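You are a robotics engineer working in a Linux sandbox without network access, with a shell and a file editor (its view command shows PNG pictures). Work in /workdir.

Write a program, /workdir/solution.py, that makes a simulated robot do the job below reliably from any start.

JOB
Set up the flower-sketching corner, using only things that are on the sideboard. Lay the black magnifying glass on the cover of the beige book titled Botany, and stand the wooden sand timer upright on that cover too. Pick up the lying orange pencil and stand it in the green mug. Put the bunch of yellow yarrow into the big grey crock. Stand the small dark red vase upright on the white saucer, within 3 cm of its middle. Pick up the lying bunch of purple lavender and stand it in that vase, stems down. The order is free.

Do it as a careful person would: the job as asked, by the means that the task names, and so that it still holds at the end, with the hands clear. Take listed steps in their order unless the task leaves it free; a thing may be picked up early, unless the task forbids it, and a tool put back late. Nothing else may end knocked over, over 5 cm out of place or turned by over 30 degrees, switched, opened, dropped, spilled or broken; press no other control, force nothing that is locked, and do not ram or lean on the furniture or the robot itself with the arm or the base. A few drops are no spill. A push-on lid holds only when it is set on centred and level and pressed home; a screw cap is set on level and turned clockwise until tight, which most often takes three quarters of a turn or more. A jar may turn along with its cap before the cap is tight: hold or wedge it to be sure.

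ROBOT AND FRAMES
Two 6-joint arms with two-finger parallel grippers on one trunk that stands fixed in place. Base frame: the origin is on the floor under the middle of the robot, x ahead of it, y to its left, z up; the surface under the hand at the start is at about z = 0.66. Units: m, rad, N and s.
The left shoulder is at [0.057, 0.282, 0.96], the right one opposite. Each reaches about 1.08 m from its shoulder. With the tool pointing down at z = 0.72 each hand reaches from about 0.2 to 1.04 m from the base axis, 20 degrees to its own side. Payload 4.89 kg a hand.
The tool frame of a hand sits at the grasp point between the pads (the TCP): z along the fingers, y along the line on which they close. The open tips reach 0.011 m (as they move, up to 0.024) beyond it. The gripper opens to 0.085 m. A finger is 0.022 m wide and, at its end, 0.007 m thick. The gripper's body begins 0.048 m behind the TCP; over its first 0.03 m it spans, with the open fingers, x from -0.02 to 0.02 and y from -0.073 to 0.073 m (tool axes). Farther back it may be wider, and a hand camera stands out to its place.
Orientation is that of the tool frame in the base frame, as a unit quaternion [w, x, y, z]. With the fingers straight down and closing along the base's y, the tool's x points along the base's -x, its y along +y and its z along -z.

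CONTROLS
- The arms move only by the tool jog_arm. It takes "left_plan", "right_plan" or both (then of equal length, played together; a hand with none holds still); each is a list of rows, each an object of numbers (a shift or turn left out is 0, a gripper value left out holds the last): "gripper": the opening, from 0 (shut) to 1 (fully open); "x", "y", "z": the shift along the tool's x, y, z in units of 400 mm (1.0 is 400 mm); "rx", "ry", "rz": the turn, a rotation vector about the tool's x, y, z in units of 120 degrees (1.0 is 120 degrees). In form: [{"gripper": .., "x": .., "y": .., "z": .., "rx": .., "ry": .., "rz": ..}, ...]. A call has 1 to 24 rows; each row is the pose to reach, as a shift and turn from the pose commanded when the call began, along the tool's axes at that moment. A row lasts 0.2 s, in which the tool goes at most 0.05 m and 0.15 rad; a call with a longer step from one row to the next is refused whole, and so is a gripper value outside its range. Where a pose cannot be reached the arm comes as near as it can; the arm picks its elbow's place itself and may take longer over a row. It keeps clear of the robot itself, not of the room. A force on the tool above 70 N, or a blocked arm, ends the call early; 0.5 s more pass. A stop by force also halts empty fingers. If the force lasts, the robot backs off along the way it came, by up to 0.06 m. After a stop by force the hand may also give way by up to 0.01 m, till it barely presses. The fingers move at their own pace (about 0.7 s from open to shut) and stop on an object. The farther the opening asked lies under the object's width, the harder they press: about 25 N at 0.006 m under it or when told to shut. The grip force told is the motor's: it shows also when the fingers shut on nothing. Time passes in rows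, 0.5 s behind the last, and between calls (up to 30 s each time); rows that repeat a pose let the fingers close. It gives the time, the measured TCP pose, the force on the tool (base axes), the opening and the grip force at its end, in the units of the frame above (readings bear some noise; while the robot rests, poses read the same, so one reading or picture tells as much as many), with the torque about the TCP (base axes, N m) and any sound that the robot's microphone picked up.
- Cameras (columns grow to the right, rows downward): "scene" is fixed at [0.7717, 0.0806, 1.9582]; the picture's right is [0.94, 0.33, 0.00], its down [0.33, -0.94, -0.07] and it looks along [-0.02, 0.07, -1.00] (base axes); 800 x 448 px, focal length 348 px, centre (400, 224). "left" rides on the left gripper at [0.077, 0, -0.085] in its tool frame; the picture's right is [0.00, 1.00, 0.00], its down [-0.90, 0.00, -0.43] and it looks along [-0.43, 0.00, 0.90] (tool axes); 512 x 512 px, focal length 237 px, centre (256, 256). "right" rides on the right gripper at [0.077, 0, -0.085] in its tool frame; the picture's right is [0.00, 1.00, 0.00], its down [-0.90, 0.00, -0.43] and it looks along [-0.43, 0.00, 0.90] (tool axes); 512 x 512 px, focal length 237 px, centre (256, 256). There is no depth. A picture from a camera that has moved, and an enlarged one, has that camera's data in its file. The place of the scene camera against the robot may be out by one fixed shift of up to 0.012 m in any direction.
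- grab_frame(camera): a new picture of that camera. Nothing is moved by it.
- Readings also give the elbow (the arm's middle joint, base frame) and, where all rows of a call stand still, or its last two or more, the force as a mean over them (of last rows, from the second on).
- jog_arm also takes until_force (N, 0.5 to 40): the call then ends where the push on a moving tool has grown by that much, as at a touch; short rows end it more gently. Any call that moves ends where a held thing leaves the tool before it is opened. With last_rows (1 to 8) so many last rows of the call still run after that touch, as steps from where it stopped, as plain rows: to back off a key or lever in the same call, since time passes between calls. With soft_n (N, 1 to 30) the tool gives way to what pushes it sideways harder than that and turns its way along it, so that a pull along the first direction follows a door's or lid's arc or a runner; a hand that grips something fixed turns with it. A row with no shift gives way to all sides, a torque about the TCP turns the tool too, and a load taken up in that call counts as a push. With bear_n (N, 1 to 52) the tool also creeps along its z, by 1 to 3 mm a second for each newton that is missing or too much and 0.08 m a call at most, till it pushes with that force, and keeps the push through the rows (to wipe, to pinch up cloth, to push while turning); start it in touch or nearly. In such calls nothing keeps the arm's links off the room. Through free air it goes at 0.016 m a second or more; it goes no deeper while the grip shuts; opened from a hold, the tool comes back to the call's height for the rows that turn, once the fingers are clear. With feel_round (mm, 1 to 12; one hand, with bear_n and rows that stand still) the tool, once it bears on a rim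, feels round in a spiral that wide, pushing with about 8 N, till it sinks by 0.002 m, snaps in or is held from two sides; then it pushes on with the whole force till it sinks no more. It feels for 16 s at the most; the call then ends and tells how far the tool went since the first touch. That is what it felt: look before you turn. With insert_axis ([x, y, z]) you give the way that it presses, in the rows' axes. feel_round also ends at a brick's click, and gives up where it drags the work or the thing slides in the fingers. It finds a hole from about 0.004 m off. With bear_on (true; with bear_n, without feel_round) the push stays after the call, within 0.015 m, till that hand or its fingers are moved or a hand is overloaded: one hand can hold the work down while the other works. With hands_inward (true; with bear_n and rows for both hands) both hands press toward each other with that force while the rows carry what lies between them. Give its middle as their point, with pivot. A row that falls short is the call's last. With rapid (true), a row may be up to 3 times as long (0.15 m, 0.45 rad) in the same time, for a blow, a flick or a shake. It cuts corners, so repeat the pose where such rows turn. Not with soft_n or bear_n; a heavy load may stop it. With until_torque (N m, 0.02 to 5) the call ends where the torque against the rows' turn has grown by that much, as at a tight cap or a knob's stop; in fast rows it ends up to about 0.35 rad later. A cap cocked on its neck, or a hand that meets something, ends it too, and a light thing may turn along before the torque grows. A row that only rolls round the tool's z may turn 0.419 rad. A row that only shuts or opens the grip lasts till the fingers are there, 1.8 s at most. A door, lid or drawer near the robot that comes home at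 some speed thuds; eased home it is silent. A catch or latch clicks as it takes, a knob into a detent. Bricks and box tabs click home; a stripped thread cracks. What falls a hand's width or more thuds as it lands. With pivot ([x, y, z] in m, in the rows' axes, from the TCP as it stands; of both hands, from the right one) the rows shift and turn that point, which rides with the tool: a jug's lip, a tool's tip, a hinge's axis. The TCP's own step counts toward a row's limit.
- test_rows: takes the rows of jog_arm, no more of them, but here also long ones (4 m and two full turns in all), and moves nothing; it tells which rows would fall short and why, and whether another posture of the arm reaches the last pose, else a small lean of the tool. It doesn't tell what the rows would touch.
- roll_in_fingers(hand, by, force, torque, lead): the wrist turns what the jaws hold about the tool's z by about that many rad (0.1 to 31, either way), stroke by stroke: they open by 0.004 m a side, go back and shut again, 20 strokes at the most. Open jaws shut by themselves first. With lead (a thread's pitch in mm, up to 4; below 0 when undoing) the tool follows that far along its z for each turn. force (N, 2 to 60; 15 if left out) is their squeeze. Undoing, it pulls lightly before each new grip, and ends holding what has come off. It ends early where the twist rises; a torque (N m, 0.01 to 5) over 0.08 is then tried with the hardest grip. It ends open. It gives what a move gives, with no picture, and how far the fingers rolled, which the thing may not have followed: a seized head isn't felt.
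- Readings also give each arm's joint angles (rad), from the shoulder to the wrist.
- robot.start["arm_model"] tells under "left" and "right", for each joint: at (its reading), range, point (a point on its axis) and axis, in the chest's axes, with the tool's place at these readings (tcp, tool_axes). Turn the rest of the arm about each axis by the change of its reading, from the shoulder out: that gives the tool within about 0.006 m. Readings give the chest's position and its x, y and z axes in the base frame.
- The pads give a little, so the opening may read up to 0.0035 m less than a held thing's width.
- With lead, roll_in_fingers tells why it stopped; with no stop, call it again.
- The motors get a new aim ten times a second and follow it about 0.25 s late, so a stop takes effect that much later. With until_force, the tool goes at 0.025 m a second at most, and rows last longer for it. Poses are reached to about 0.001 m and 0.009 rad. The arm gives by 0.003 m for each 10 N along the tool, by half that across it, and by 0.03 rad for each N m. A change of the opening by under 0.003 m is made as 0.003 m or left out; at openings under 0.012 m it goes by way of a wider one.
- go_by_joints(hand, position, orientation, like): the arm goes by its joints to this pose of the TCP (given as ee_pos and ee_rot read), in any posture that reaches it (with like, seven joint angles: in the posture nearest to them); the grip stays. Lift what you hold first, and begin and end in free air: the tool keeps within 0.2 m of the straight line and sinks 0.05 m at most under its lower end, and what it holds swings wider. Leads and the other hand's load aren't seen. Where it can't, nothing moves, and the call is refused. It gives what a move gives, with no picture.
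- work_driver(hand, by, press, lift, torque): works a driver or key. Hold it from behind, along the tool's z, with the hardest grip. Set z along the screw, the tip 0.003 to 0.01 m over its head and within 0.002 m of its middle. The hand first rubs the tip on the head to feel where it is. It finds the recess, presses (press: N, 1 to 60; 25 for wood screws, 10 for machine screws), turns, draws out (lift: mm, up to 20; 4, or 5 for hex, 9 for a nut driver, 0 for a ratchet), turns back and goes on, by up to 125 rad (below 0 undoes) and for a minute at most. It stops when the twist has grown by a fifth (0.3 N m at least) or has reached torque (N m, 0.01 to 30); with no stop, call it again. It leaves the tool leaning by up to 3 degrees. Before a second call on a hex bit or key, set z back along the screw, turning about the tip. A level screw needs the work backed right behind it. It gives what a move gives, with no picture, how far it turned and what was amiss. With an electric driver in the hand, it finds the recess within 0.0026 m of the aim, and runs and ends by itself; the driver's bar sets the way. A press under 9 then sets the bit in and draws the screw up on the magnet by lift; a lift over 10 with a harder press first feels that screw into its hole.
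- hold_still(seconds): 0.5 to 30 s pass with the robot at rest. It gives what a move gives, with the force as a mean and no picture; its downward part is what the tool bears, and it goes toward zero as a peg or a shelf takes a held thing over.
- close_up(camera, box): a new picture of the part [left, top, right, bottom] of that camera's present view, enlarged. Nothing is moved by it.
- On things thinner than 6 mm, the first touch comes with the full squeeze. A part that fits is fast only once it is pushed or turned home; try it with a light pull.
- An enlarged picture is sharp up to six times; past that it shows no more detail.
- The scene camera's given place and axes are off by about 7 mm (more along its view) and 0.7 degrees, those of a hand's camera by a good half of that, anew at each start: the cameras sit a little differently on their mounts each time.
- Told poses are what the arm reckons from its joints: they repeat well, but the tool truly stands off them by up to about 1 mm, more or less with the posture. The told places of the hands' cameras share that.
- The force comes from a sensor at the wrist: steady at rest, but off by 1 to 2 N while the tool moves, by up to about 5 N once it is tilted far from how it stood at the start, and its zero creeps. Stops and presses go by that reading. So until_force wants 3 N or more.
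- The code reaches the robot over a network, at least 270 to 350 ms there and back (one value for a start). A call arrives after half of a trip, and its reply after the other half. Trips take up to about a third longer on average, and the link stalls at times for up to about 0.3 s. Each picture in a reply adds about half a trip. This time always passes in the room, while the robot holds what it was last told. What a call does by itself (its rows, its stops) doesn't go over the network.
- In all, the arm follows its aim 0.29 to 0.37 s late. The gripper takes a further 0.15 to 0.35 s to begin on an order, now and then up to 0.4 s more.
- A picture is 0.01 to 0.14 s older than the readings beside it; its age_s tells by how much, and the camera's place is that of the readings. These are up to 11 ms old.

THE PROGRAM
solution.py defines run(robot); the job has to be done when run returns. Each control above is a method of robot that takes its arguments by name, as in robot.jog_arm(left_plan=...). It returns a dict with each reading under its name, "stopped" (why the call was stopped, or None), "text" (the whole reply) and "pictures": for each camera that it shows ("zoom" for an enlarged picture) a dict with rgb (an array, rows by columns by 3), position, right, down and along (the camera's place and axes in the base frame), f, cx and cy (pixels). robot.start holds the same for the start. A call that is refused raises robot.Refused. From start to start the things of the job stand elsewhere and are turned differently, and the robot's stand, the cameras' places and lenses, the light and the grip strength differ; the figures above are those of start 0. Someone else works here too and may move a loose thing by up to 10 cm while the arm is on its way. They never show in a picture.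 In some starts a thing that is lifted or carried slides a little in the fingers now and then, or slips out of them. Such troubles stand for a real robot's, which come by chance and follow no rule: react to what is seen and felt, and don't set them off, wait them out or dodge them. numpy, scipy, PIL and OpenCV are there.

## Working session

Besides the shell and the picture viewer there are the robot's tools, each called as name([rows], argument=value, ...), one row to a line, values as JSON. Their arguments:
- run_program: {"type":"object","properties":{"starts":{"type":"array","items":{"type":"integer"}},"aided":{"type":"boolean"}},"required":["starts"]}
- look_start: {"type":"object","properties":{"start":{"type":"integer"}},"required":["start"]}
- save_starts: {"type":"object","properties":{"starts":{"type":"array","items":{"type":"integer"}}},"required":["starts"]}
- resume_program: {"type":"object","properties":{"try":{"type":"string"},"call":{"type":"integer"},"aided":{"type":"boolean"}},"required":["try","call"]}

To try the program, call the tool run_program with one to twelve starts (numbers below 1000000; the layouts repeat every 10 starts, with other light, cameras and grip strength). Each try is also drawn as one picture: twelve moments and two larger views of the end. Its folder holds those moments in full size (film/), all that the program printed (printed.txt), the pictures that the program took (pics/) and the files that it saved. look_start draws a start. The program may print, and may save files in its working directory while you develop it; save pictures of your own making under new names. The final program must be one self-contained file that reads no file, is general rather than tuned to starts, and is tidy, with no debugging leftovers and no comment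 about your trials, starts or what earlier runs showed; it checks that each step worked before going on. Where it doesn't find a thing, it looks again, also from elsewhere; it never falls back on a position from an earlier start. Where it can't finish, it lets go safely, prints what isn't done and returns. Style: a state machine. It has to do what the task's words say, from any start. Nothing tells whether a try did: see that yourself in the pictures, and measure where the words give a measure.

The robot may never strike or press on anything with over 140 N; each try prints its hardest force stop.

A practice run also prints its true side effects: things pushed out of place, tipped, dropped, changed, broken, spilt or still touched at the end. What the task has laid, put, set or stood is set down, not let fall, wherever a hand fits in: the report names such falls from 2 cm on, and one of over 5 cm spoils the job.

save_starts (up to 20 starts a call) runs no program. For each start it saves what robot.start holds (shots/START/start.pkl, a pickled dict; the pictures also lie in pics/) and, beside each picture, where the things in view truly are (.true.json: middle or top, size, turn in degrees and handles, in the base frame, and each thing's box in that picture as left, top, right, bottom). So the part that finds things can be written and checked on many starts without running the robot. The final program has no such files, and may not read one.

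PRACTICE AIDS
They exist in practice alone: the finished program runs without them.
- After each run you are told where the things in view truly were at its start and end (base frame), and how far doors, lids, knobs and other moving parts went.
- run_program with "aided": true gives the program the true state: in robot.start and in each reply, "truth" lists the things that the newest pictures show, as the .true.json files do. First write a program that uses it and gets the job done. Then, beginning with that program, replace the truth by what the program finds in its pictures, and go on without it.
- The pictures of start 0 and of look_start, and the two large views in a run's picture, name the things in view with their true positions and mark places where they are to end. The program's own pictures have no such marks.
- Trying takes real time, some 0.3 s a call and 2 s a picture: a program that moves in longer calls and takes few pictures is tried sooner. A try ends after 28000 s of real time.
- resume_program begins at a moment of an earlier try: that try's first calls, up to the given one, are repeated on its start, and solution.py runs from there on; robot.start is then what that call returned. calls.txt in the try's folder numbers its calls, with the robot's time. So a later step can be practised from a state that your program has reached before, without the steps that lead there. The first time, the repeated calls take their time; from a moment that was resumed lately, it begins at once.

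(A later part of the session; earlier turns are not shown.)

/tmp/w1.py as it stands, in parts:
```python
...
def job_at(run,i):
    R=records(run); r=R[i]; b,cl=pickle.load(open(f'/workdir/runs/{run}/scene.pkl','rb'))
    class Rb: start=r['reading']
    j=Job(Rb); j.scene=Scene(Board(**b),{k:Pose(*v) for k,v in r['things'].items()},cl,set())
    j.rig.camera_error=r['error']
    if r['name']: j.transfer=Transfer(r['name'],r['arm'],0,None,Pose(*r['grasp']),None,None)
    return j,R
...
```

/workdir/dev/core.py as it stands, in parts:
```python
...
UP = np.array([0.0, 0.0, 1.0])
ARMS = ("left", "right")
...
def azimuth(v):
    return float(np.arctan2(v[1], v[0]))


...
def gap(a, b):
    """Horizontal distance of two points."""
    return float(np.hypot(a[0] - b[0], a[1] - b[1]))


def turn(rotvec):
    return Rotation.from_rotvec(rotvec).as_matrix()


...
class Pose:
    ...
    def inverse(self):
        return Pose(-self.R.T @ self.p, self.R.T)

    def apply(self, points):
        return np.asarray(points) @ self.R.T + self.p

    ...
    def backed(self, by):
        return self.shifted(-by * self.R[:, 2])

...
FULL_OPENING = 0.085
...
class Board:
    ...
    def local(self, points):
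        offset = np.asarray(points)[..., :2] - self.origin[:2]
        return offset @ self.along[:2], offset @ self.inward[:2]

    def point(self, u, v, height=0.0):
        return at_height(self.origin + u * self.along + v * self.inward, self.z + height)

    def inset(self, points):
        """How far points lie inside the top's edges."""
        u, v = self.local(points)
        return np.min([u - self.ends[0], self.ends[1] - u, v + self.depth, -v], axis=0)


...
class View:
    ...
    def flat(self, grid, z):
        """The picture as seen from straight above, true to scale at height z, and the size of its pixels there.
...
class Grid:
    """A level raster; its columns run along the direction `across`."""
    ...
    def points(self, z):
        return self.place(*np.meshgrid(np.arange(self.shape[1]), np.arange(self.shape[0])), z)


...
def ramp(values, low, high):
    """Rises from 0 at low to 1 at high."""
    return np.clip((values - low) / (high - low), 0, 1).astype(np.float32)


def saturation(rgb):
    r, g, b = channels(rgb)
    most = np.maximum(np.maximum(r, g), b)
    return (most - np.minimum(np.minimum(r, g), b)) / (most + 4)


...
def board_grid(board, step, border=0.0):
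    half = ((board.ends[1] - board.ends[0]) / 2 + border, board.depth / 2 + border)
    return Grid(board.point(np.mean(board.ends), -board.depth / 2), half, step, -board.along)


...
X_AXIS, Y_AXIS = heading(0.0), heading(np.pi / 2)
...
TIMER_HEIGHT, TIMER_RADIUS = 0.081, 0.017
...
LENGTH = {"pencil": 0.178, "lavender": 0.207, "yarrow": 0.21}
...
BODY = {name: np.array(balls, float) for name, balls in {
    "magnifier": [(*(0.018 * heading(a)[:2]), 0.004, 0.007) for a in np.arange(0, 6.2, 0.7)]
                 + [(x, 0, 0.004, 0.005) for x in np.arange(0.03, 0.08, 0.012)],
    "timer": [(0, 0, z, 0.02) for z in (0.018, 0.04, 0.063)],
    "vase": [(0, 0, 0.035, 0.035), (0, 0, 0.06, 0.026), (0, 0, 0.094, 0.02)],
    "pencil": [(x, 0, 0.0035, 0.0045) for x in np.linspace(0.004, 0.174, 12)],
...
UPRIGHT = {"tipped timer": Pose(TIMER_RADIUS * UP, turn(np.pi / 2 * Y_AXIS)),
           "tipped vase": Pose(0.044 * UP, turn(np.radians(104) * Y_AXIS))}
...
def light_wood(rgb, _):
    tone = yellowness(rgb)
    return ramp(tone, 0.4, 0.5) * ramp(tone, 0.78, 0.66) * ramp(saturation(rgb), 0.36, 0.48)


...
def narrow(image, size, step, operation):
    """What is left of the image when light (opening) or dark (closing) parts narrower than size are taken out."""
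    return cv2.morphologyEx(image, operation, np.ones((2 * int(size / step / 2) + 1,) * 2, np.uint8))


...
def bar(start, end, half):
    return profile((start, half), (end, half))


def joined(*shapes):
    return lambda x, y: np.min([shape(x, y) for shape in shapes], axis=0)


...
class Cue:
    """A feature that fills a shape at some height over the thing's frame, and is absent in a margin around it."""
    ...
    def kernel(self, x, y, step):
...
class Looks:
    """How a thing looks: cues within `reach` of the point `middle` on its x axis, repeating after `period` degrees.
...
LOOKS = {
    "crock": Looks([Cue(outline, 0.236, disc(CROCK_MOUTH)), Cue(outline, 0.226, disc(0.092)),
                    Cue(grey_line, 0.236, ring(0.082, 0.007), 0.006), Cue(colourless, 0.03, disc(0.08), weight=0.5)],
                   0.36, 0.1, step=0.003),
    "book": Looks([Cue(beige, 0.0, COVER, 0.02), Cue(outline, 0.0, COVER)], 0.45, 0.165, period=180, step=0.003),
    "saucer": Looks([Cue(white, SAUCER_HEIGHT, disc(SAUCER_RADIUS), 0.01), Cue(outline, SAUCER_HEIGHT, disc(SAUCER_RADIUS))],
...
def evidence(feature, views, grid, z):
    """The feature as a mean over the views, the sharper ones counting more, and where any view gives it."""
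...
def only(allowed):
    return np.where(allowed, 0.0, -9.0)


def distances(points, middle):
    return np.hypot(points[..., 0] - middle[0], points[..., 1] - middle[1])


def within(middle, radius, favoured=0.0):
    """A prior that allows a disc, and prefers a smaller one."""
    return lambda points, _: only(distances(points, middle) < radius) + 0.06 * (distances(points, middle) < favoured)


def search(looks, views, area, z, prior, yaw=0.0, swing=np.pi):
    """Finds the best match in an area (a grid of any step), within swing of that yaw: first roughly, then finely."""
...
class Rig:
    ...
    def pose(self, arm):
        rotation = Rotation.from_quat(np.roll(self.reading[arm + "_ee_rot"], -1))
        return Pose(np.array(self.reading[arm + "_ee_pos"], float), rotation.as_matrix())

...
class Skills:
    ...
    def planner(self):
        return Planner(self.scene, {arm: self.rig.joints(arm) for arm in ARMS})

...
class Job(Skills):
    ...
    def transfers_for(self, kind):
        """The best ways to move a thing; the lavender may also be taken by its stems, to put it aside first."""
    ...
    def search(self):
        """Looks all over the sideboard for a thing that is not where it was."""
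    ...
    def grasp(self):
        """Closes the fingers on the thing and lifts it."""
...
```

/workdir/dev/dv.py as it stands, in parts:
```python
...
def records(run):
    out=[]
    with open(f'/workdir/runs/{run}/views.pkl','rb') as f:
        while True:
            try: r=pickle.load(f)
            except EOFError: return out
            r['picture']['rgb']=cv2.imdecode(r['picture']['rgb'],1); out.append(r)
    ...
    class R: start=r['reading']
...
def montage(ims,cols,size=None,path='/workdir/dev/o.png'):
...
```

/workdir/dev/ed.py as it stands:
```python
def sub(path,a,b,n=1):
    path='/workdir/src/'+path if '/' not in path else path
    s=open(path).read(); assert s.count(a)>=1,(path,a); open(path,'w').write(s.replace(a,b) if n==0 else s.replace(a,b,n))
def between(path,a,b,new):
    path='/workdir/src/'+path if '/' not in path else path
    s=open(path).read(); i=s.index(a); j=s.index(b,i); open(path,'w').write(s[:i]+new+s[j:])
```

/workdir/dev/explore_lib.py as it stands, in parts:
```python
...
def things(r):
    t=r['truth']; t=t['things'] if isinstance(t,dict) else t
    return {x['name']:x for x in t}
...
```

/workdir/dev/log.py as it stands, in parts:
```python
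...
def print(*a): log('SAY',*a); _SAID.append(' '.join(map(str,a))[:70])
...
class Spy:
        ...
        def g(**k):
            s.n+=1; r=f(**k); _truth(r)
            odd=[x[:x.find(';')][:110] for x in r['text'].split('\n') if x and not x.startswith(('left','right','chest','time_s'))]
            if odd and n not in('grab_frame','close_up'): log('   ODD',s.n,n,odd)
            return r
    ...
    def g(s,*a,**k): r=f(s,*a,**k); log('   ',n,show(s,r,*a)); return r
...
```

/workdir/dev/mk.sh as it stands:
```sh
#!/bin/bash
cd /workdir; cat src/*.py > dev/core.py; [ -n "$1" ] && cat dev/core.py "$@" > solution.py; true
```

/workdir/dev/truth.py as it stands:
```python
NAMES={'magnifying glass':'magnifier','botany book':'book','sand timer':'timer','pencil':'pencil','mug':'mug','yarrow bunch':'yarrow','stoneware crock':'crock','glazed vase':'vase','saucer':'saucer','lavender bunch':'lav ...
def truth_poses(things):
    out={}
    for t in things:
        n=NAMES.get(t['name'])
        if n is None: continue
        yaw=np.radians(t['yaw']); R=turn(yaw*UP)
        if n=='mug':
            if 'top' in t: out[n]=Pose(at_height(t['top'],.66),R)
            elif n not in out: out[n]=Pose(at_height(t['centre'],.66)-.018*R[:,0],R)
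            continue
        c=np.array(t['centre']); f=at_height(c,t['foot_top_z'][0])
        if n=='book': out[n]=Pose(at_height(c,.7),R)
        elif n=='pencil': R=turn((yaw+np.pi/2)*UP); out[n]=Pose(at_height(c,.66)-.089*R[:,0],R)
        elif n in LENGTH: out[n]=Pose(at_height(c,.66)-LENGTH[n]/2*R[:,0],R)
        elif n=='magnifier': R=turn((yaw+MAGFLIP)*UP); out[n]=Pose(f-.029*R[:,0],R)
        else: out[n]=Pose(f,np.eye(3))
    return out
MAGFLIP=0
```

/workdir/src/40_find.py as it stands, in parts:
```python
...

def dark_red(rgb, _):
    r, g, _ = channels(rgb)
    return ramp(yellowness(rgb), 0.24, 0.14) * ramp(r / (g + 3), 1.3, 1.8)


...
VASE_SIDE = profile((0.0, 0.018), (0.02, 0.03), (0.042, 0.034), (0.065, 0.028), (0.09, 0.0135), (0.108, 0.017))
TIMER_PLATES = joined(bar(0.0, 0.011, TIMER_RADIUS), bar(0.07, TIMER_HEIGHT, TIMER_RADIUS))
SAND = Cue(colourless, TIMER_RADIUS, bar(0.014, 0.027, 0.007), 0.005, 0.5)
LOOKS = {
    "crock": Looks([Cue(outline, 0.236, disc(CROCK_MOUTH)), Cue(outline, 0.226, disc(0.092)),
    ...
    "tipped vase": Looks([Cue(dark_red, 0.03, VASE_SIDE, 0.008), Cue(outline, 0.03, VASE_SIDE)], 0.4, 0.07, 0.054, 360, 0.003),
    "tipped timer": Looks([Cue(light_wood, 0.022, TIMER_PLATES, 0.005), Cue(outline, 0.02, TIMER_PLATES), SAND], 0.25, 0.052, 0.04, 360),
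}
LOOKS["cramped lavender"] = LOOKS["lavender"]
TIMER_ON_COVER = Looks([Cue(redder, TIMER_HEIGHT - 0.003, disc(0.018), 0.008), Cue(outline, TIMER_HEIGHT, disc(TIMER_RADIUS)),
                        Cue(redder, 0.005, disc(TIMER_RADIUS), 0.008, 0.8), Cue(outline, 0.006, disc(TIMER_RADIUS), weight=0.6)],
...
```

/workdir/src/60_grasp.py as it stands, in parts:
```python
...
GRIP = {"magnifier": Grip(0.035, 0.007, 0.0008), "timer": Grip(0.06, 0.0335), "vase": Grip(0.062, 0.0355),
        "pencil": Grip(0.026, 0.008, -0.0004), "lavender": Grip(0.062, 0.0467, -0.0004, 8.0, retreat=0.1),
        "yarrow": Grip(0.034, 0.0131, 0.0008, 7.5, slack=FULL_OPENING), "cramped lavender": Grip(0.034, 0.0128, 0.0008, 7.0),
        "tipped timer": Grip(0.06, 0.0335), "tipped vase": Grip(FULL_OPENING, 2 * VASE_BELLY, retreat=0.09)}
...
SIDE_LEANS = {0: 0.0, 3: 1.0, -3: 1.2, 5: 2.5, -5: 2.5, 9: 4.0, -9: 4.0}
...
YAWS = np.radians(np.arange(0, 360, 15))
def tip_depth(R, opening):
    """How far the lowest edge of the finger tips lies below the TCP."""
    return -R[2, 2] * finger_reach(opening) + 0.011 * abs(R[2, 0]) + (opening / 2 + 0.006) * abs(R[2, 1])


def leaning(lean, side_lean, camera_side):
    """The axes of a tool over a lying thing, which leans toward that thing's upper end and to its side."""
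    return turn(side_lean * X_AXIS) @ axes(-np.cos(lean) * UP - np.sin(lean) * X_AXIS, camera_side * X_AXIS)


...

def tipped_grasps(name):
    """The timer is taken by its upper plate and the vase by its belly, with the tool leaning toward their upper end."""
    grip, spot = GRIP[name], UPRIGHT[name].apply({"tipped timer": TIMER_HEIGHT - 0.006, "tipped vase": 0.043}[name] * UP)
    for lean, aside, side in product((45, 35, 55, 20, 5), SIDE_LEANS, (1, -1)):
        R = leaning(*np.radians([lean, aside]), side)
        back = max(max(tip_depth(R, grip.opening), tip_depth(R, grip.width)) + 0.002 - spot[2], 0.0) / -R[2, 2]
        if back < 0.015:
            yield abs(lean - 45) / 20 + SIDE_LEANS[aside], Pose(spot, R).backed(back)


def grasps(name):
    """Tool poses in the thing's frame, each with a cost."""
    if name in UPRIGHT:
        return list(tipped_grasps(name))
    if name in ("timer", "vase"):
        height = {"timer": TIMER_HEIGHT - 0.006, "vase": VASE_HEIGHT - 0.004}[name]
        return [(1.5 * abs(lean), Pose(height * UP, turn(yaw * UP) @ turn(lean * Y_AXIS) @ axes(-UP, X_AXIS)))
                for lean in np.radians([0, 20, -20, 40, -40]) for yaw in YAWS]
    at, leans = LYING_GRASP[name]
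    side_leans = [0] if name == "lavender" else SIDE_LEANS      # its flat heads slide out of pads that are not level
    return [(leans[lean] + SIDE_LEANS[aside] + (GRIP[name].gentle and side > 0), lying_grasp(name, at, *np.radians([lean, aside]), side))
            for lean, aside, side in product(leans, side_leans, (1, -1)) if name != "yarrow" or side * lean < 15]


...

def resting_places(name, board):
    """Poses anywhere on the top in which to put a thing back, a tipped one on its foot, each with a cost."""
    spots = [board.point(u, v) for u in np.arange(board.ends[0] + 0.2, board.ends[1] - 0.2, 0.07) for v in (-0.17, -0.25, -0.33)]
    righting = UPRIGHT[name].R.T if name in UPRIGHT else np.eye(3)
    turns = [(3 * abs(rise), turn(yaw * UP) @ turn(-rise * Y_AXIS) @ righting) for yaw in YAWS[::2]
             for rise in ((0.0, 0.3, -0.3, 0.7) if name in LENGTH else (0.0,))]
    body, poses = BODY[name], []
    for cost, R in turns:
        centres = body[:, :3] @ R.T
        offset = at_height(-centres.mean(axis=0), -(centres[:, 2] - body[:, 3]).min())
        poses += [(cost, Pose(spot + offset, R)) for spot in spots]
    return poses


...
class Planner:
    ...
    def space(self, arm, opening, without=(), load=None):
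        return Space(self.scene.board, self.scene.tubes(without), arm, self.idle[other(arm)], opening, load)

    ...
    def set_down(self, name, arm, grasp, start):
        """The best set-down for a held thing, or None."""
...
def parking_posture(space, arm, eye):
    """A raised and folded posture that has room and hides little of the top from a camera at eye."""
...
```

View /workdir/dev/o.png

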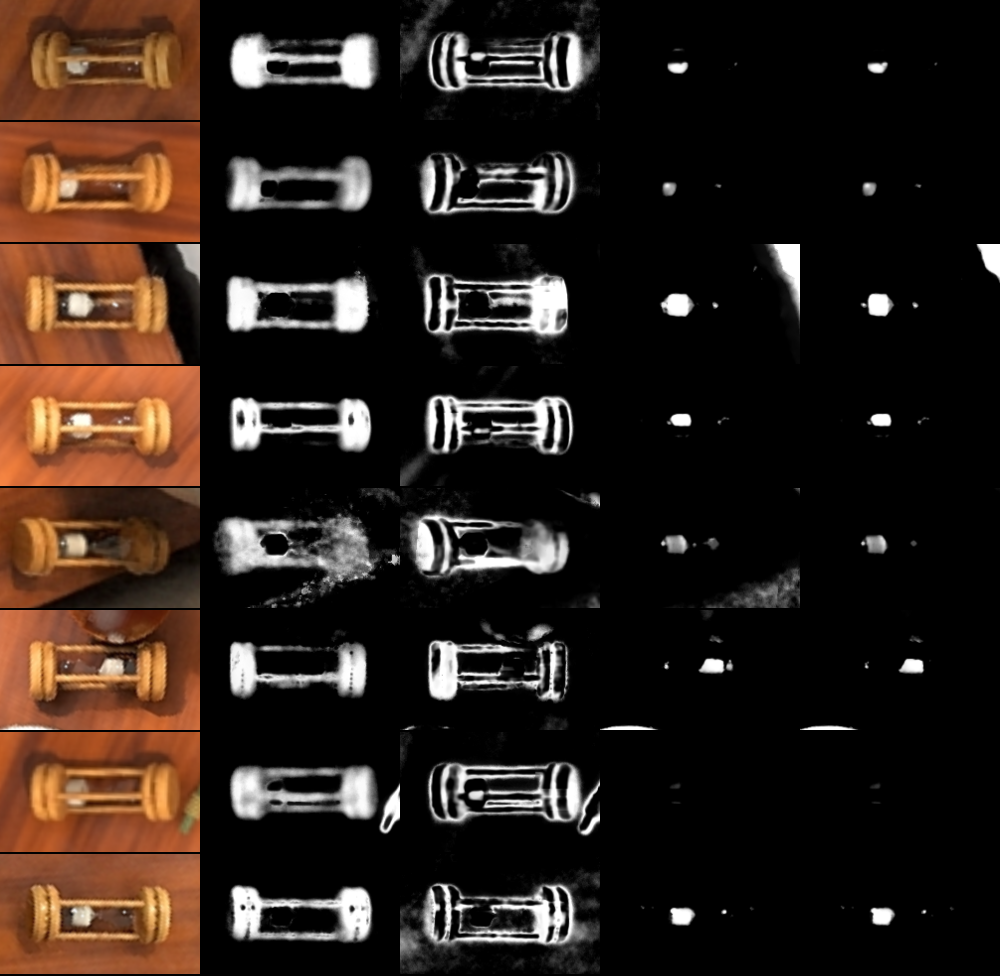

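```bash
cd /workdir; cat > /tmp/t9.py <<'EOF'
exec(open('/workdir/dev/dv.py').read())
S=pickle.load(open('/tmp/tip2.pkl','rb'))
def pale_spot(rgb,step):
    s=saturation(rgb); return ramp(narrow(s,0.02,step,cv2.MORPH_CLOSE)-s,0.08,0.22)*ramp(rgb[...,1],40,70)
PL=joined(bar(-0.001,0.013,TIMER_RADIUS),bar(0.068,0.082,TIMER_RADIUS))
def mk(w,h=0.018,hs=0.014,m=0.006): return Looks([Cue(light_wood,h,PL,m),Cue(outline,h,PL,weight=0.7),Cue(pale_spot,hs,bar(0.018,0.031,0.0055),0.006,w)],0.25,0.052,0.04,360)
V={'old':LOOKS['tipped timer'],'a':mk(0.6),'b':mk(1.0,m=0.009)}
for n,L in V.items():
    out=[]
    for d in S:
        c=np.array(d['t']['centre']); b=d['board']
        f=search(L,d['views'],Grid(c,(.02,.02),1),.66,within(c,.015)); y=azimuth(f.pose.R[:,0])
        r=search(L,d['views'],Grid(c,(.02,.02),1),.66,within(c,.015),y+np.pi,0.3)
        x=search(L,d['views'],board_grid(b,1),.66,lambda p,_:only((b.inset(p)>-0.01)&(distances(p,c)>0.045)))
        e=f.pose.apply([.0405,0,0])-c; hs=''
        for v,t in d['hand']:
            h=search(L,[v],Grid(c,(.13,.13),1),.66,within(c,.13),y,1.0); hs+=f" h{h.fit:.2f}/{h.visible:.1f}/{1000*gap(h.pose.apply([.0405,0,0]),t['centre']):.0f}/{np.degrees(azimuth(h.pose.R[:,0])-y):.0f}"
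        out.append(f"{f.fit:.2f} r{r.fit:.2f} x{x.fit:.2f} e{1000*np.hypot(*e[:2]):.0f} y{(np.degrees(y)-d['t']['yaw'])%360:.0f}{hs}")
    print(n,*out,sep='\n   ')
EOF
time python3 /tmp/t9.py
```

```text
old
   0.41 r0.38 x0.31 e2 y91 h0.33/1.0/2/-0
   0.39 r0.36 x0.35 e2 y270 h0.35/1.0/5/-1
   0.45 r0.39 x0.30 e1 y89
   0.36 r0.35 x0.33 e1 y89 h0.30/1.0/4/-0 h0.14/1.0/133/-56
   0.28 r0.26 x0.31 e4 y91
   0.38 r0.37 x0.35 e4 y270
   0.36 r0.35 x0.32 e2 y270 h0.31/1.0/2/-0
   0.40 r0.40 x0.27 e1 y89 h0.40/1.0/7/1
a
   0.54 r0.46 x0.33 e3 y91 h0.41/1.0/5/-0
   0.48 r0.47 x0.34 e3 y90 h0.38/1.0/6/-0
   0.52 r0.46 x0.30 e0 y270
   0.53 r0.49 x0.35 e1 y269 h0.42/1.0/7/1 h0.31/1.0/8/1
   0.32 r0.32 x0.32 e5 y271
   0.50 r0.49 x0.32 e2 y90
   0.50 r0.46 x0.34 e2 y270 h0.43/1.0/4/-0
   0.46 r0.46 x0.26 e2 y268 h0.37/1.0/3/1
b
   0.56 r0.45 x0.37 e3 y91 h0.44/1.0/5/-0
   0.49 r0.50 x0.39 e2 y270 h0.47/1.0/6/-0
   0.51 r0.44 x0.35 e0 y270
   0.55 r0.49 x0.39 e1 y269 h0.45/1.0/6/-0 h0.34/1.0/8/1
   0.34 r0.33 x0.37 e7 y276
   0.47 r0.45 x0.37 e2 y90
   0.51 r0.45 x0.39 e3 y270 h0.45/1.0/4/-0
   0.44 r0.44 x0.31 e3 y89 h0.47/1.0/3/1
real	2m2.167s
user	2m1.:00s
sys	0m0.577s
```

```bash
cd /workdir; cat > /tmp/t10.py <<'EOF'
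exec(open('/tmp/t9.py').read().split("V={")[0])
ims=[]
for d in S:
    c=np.array(d['t']['centre']); f=search(mk(0.6),d['views'],Grid(c,(.02,.02),1),.66,within(c,.015))
    fr=f.pose; g=Grid(np.array([.04,0,0]),(.06,.036),.00067)
    vs=[replace(v,pose=fr.inverse()@v.pose) for v in d['views']]
    v=min(vs,key=lambda v:np.median(v.flat(g,.018)[1])); rgb=v.flat(g,.018)[0]
    P=g.points(0); k=mk(.6).cues[2].kernel(P[...,0],P[...,1],g.step)
    ims+=[rgb,evidence(pale_spot,vs,g,.014)[0]*255,128+k/k.max()*127]
montage(ims,6,(180,108))
EOF
python3 /tmp/t10.py
```

```text
(no output)
```

View /workdir/dev/o.png

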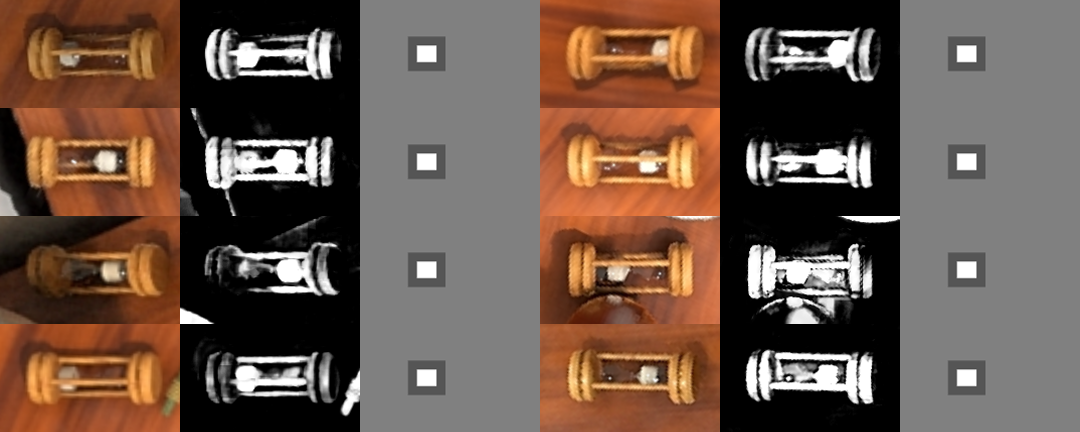

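```bash
cd /workdir; cat > /tmp/t11.py <<'EOF'
src=open('/tmp/t9.py').read(); exec(src.split("V={")[0])
def sandy(rgb,_): return ramp(saturation(rgb),0.56,0.4)*ramp(rgb[...,1],50,80)
def thin_wood(rgb,step): return light_wood(rgb,step)*ramp(saturation(rgb),0.5,0.58)
POSTS=joined(PL,lambda x,y:bar(0.0,0.08,0.003)(x,np.abs(y)-0.0115))
def mk(fe,w,m=0.007,h=0.018): return Looks([Cue(fe,h,PL,m),Cue(outline,h,PL,weight=0.7),Cue(sandy,0.014,bar(0.017,0.031,0.005),0.006,w)],0.25,0.052,0.04,360)
V={'a':{'a':mk(light_wood,0.8)},'b':{'b':mk(thin_wood,0.8)}}[sys.argv[1]]
exec('for n,L in V'+src.split('for n,L in V')[1])
EOF
python3 /tmp/t11.py a > /tmp/a.txt & python3 /tmp/t11.py b; wait; cat /tmp/a.txt
```

```text
b
   0.55 r0.41 x0.27 e3 y88 h0.39/1.0/6/-1
   0.53 r0.38 x0.35 e3 y270 h0.41/1.0/6/-4
   0.52 r0.47 x0.25 e0 y89
   0.41 r0.38 x0.25 e1 y89 h0.38/1.0/6/1 h0.30/1.0/13/-12
   0.46 r0.30 x0.32 e7 y91
   0.45 r0.45 x0.28 e1 y90
   0.48 r0.37 x0.35 e2 y271 h0.41/1.0/2/3
   0.42 r0.36 x0.27 e3 y89 h0.51/1.0/6/1
a
   0.56 r0.42 x0.33 e3 y87 h0.42/1.0/6/-0
   0.53 r0.37 x0.35 e3 y270 h0.42/1.0/6/-4
   0.54 r0.49 x0.33 e0 y89
   0.49 r0.46 x0.36 e1 y90 h0.37/1.0/6/-0 h0.30/1.0/86/-17
   0.45 r0.29 x0.33 e7 y91
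   0.49 r0.49 x0.36 e1 y90
   0.48 r0.36 x0.37 e2 y271 h0.43/1.0/2/2
   0.49 r0.42 x0.31 e3 y89 h0.50/1.0/6/1
```

```bash
cd /workdir; cat > /tmp/e3.py <<'EOF'
exec(open('/workdir/dev/ed.py').read())
sub('40_find.py','''def dark_red(rgb, _):''','''def sandy(rgb, _):
    return ramp(saturation(rgb), 0.56, 0.4) * ramp(rgb[..., 1], 50, 80)


def dark_red(rgb, _):''')
between('40_find.py','TIMER_PLATES = ','LOOKS = {','''TIMER_PLATES = joined(bar(-0.001, 0.013, TIMER_RADIUS), bar(0.068, 0.082, TIMER_RADIUS))
''')
between('40_find.py','    "tipped timer": Looks','}\nLOOKS["cramped','''    "tipped timer": Looks([Cue(light_wood, 0.019, TIMER_PLATES, 0.007), Cue(outline, 0.019, TIMER_PLATES, weight=0.7),
                           Cue(sandy, 0.014, bar(0.017, 0.031, 0.005), 0.006, 0.8)], 0.4, 0.052, 0.04, 360),
''')
between('60_grasp.py','def tipped_grasps','def grasps(name)','''def tipped_grasps(name):
    """The timer is taken by a plate and the vase by its belly, best with the tool leaning toward their upper end."""
    grip, heights = GRIP[name], {"tipped timer": {TIMER_HEIGHT - 0.006: 0.0, 0.006: 3.0}, "tipped vase": {0.043: 0.0}}[name]
    for height, lean, aside, side in product(heights, (45, 35, 55, 20, 0, -20, -35), SIDE_LEANS, (1, -1)):
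        spot, R = UPRIGHT[name].apply(height * UP), leaning(*np.radians([lean, aside]), side)
        back = max(max(tip_depth(R, grip.opening), tip_depth(R, grip.width)) + 0.002 - spot[2], 0.0) / -R[2, 2]
        if back < 0.015:
            yield heights[height] + abs(lean - 45) / 20 + SIDE_LEANS[aside], Pose(spot, R).backed(back)


''')
between('60_grasp.py','def resting_places','    body, poses = BODY','''def resting_places(name, board):
    """Poses anywhere on the top in which to put a thing back, a tipped one best on its foot, each with a cost."""
    spots = [board.point(u, v) for u in np.arange(board.ends[0] + 0.2, board.ends[1] - 0.2, 0.07) for v in (-0.17, -0.25, -0.33)]
    if name in UPRIGHT:
        tilts = [(0.0, UPRIGHT[name].R.T), (6.0, np.eye(3))]
    else:
        tilts = [(3 * abs(rise), turn(-rise * Y_AXIS)) for rise in ((0.0, 0.3, -0.3, 0.7) if name in LENGTH else (0.0,))]
    turns = [(cost, turn(yaw * UP) @ tilt) for yaw in YAWS[::2] for cost, tilt in tilts]
''')
EOF
python3 /tmp/e3.py; bash dev/mk.sh; cat > /tmp/t12.py <<'EOF'
exec(open('/workdir/dev/dv.py').read())
exec(open('/tmp/w1.py').read().split("if __name__")[0])
for s in range(70,78):
  run=f'082_start{s}'; R=records(run)
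  for kind in UPRIGHT:
    ks=[k for k,r in enumerate(R) if r['things'] and kind in r['things']]
    if not ks:
        if kind=='tipped vase': continue
        d=[d for d in pickle.load(open('/tmp/tip2.pkl','rb')) if d['s']==s][0]; j,_=job_at(run,[k for k,r in enumerate(R) if r['state']=='search'][0]); j.scene.things.pop('timer',None); j.scene.things[kind]=d['pose']
    else: j,_=job_at(run,ks[0])
    sc=j.scene; j.name=kind.split()[-1]
    j.parking={a:parking_posture(j.planner().space(a,FULL_OPENING),a,np.array([.77,.08,1.96])) for a in ARMS}
    line=f'{s} {kind} uv{np.round(sc.board.local(sc.things[kind].p),2)}'; t0=time.time()
    for _ in range(3):
        ts=j.transfers_for(kind)
        if not ts: line+=' NONE'; break
        t=ts[0]; P=sc.things[kind]=t.set_down.pose@t.grasp.inverse(); up=(P@UPRIGHT[kind]).R[2,2]>.9
        line+=f" | {t.arm[0]} {t.cost:.1f} x{t.grasp.p[0]:.3f} lean {np.degrees(np.arcsin(-t.grasp.R[0,2])):.0f}/{np.degrees(np.arcsin(t.grasp.R[1,2])):.0f} {'UP' if up else 'lying'}"
        if up: break
    print(line,round(time.time()-t0,1))
EOF
python3 /tmp/t12.py
```

```text
70 tipped timer uv[-0.36 -0.1 ] | l 4.6 x0.075 lean -0/0 UP 2.9
70 tipped vase uv[-0.35 -0.3 ] | r 2.3 x0.042 lean 45/0 UP 2.1
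71 tipped timer uv[-0.46 -0.09] | r 1.7 x0.083 lean 45/0 UP 1.1
72 tipped timer uv[-0.43 -0.08] | r 12.8 x0.072 lean -20/0 lying | l 4.4 x0.075 lean -0/0 UP 5.3
73 tipped timer uv[-0.5  -0.21] | l 5.5 x0.075 lean -0/0 UP 2.3
74 tipped timer uv[-0.53 -0.04] | r 15.6 x-0.001 lean -35/0 lying | l 8.0 x0.009 lean 20/0 UP 3.7
74 tipped vase uv[-0.32 -0.15] | l 7.0 x0.042 lean 35/-7 UP 2.1
75 tipped timer uv[-0.15 -0.26] NONE 0.1
76 tipped timer uv[-0.36 -0.06] | l 2.6 x0.083 lean 45/0 UP 1.5
77 tipped timer uv[-0.44 -0.32] | r 1.1 x0.083 lean 45/0 UP 1.7
```

```bash
cd /workdir; cat > /tmp/unused.py <<'EOF'
import ast,re
s=open('/workdir/dev/core.py').read(); t=ast.parse(s)
names=set()
for n in ast.walk(t):
    if isinstance(n,(ast.FunctionDef,ast.ClassDef)): names.add(n.name)
    if isinstance(n,ast.Name) and isinstance(n.ctx,ast.Store): names.add(n.id)
    if isinstance(n,ast.alias): names.add(n.asname or n.name)
    if isinstance(n,ast.Attribute) and isinstance(n.ctx,ast.Store): names.add(n.attr)
print([n for n in names if len(re.findall(r'\b'+n+r'\b',s))<2])
for f in ast.walk(t):
    if isinstance(f,ast.FunctionDef):
        st={n.id for n in ast.walk(f) if isinstance(n,ast.Name) and isinstance(n.ctx,ast.Store)}|{a.arg for a in f.args.args}
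        ld={n.id for n in ast.walk(f) if isinstance(n,ast.Name) and isinstance(n.ctx,ast.Load)}
        if st-ld-{'_','self'}: print(f.name,st-ld-{'_','self'})
print(max(map(len,s.split('\n'))),sum(len(l)>130 for l in s.split('\n')))
EOF
python3 /tmp/unused.py; bash dev/mk.sh dev/truth.py dev/log.py; python3 -c "import solution" ; rm -f log.txt views.pkl
```

```text
['choose', '__matmul__', 'survey', 'check', 'recover', 'CROCK_FLOOR', 'align', 'approach', 'review', 'carry', 'CROCK_RIM']
141 9
```

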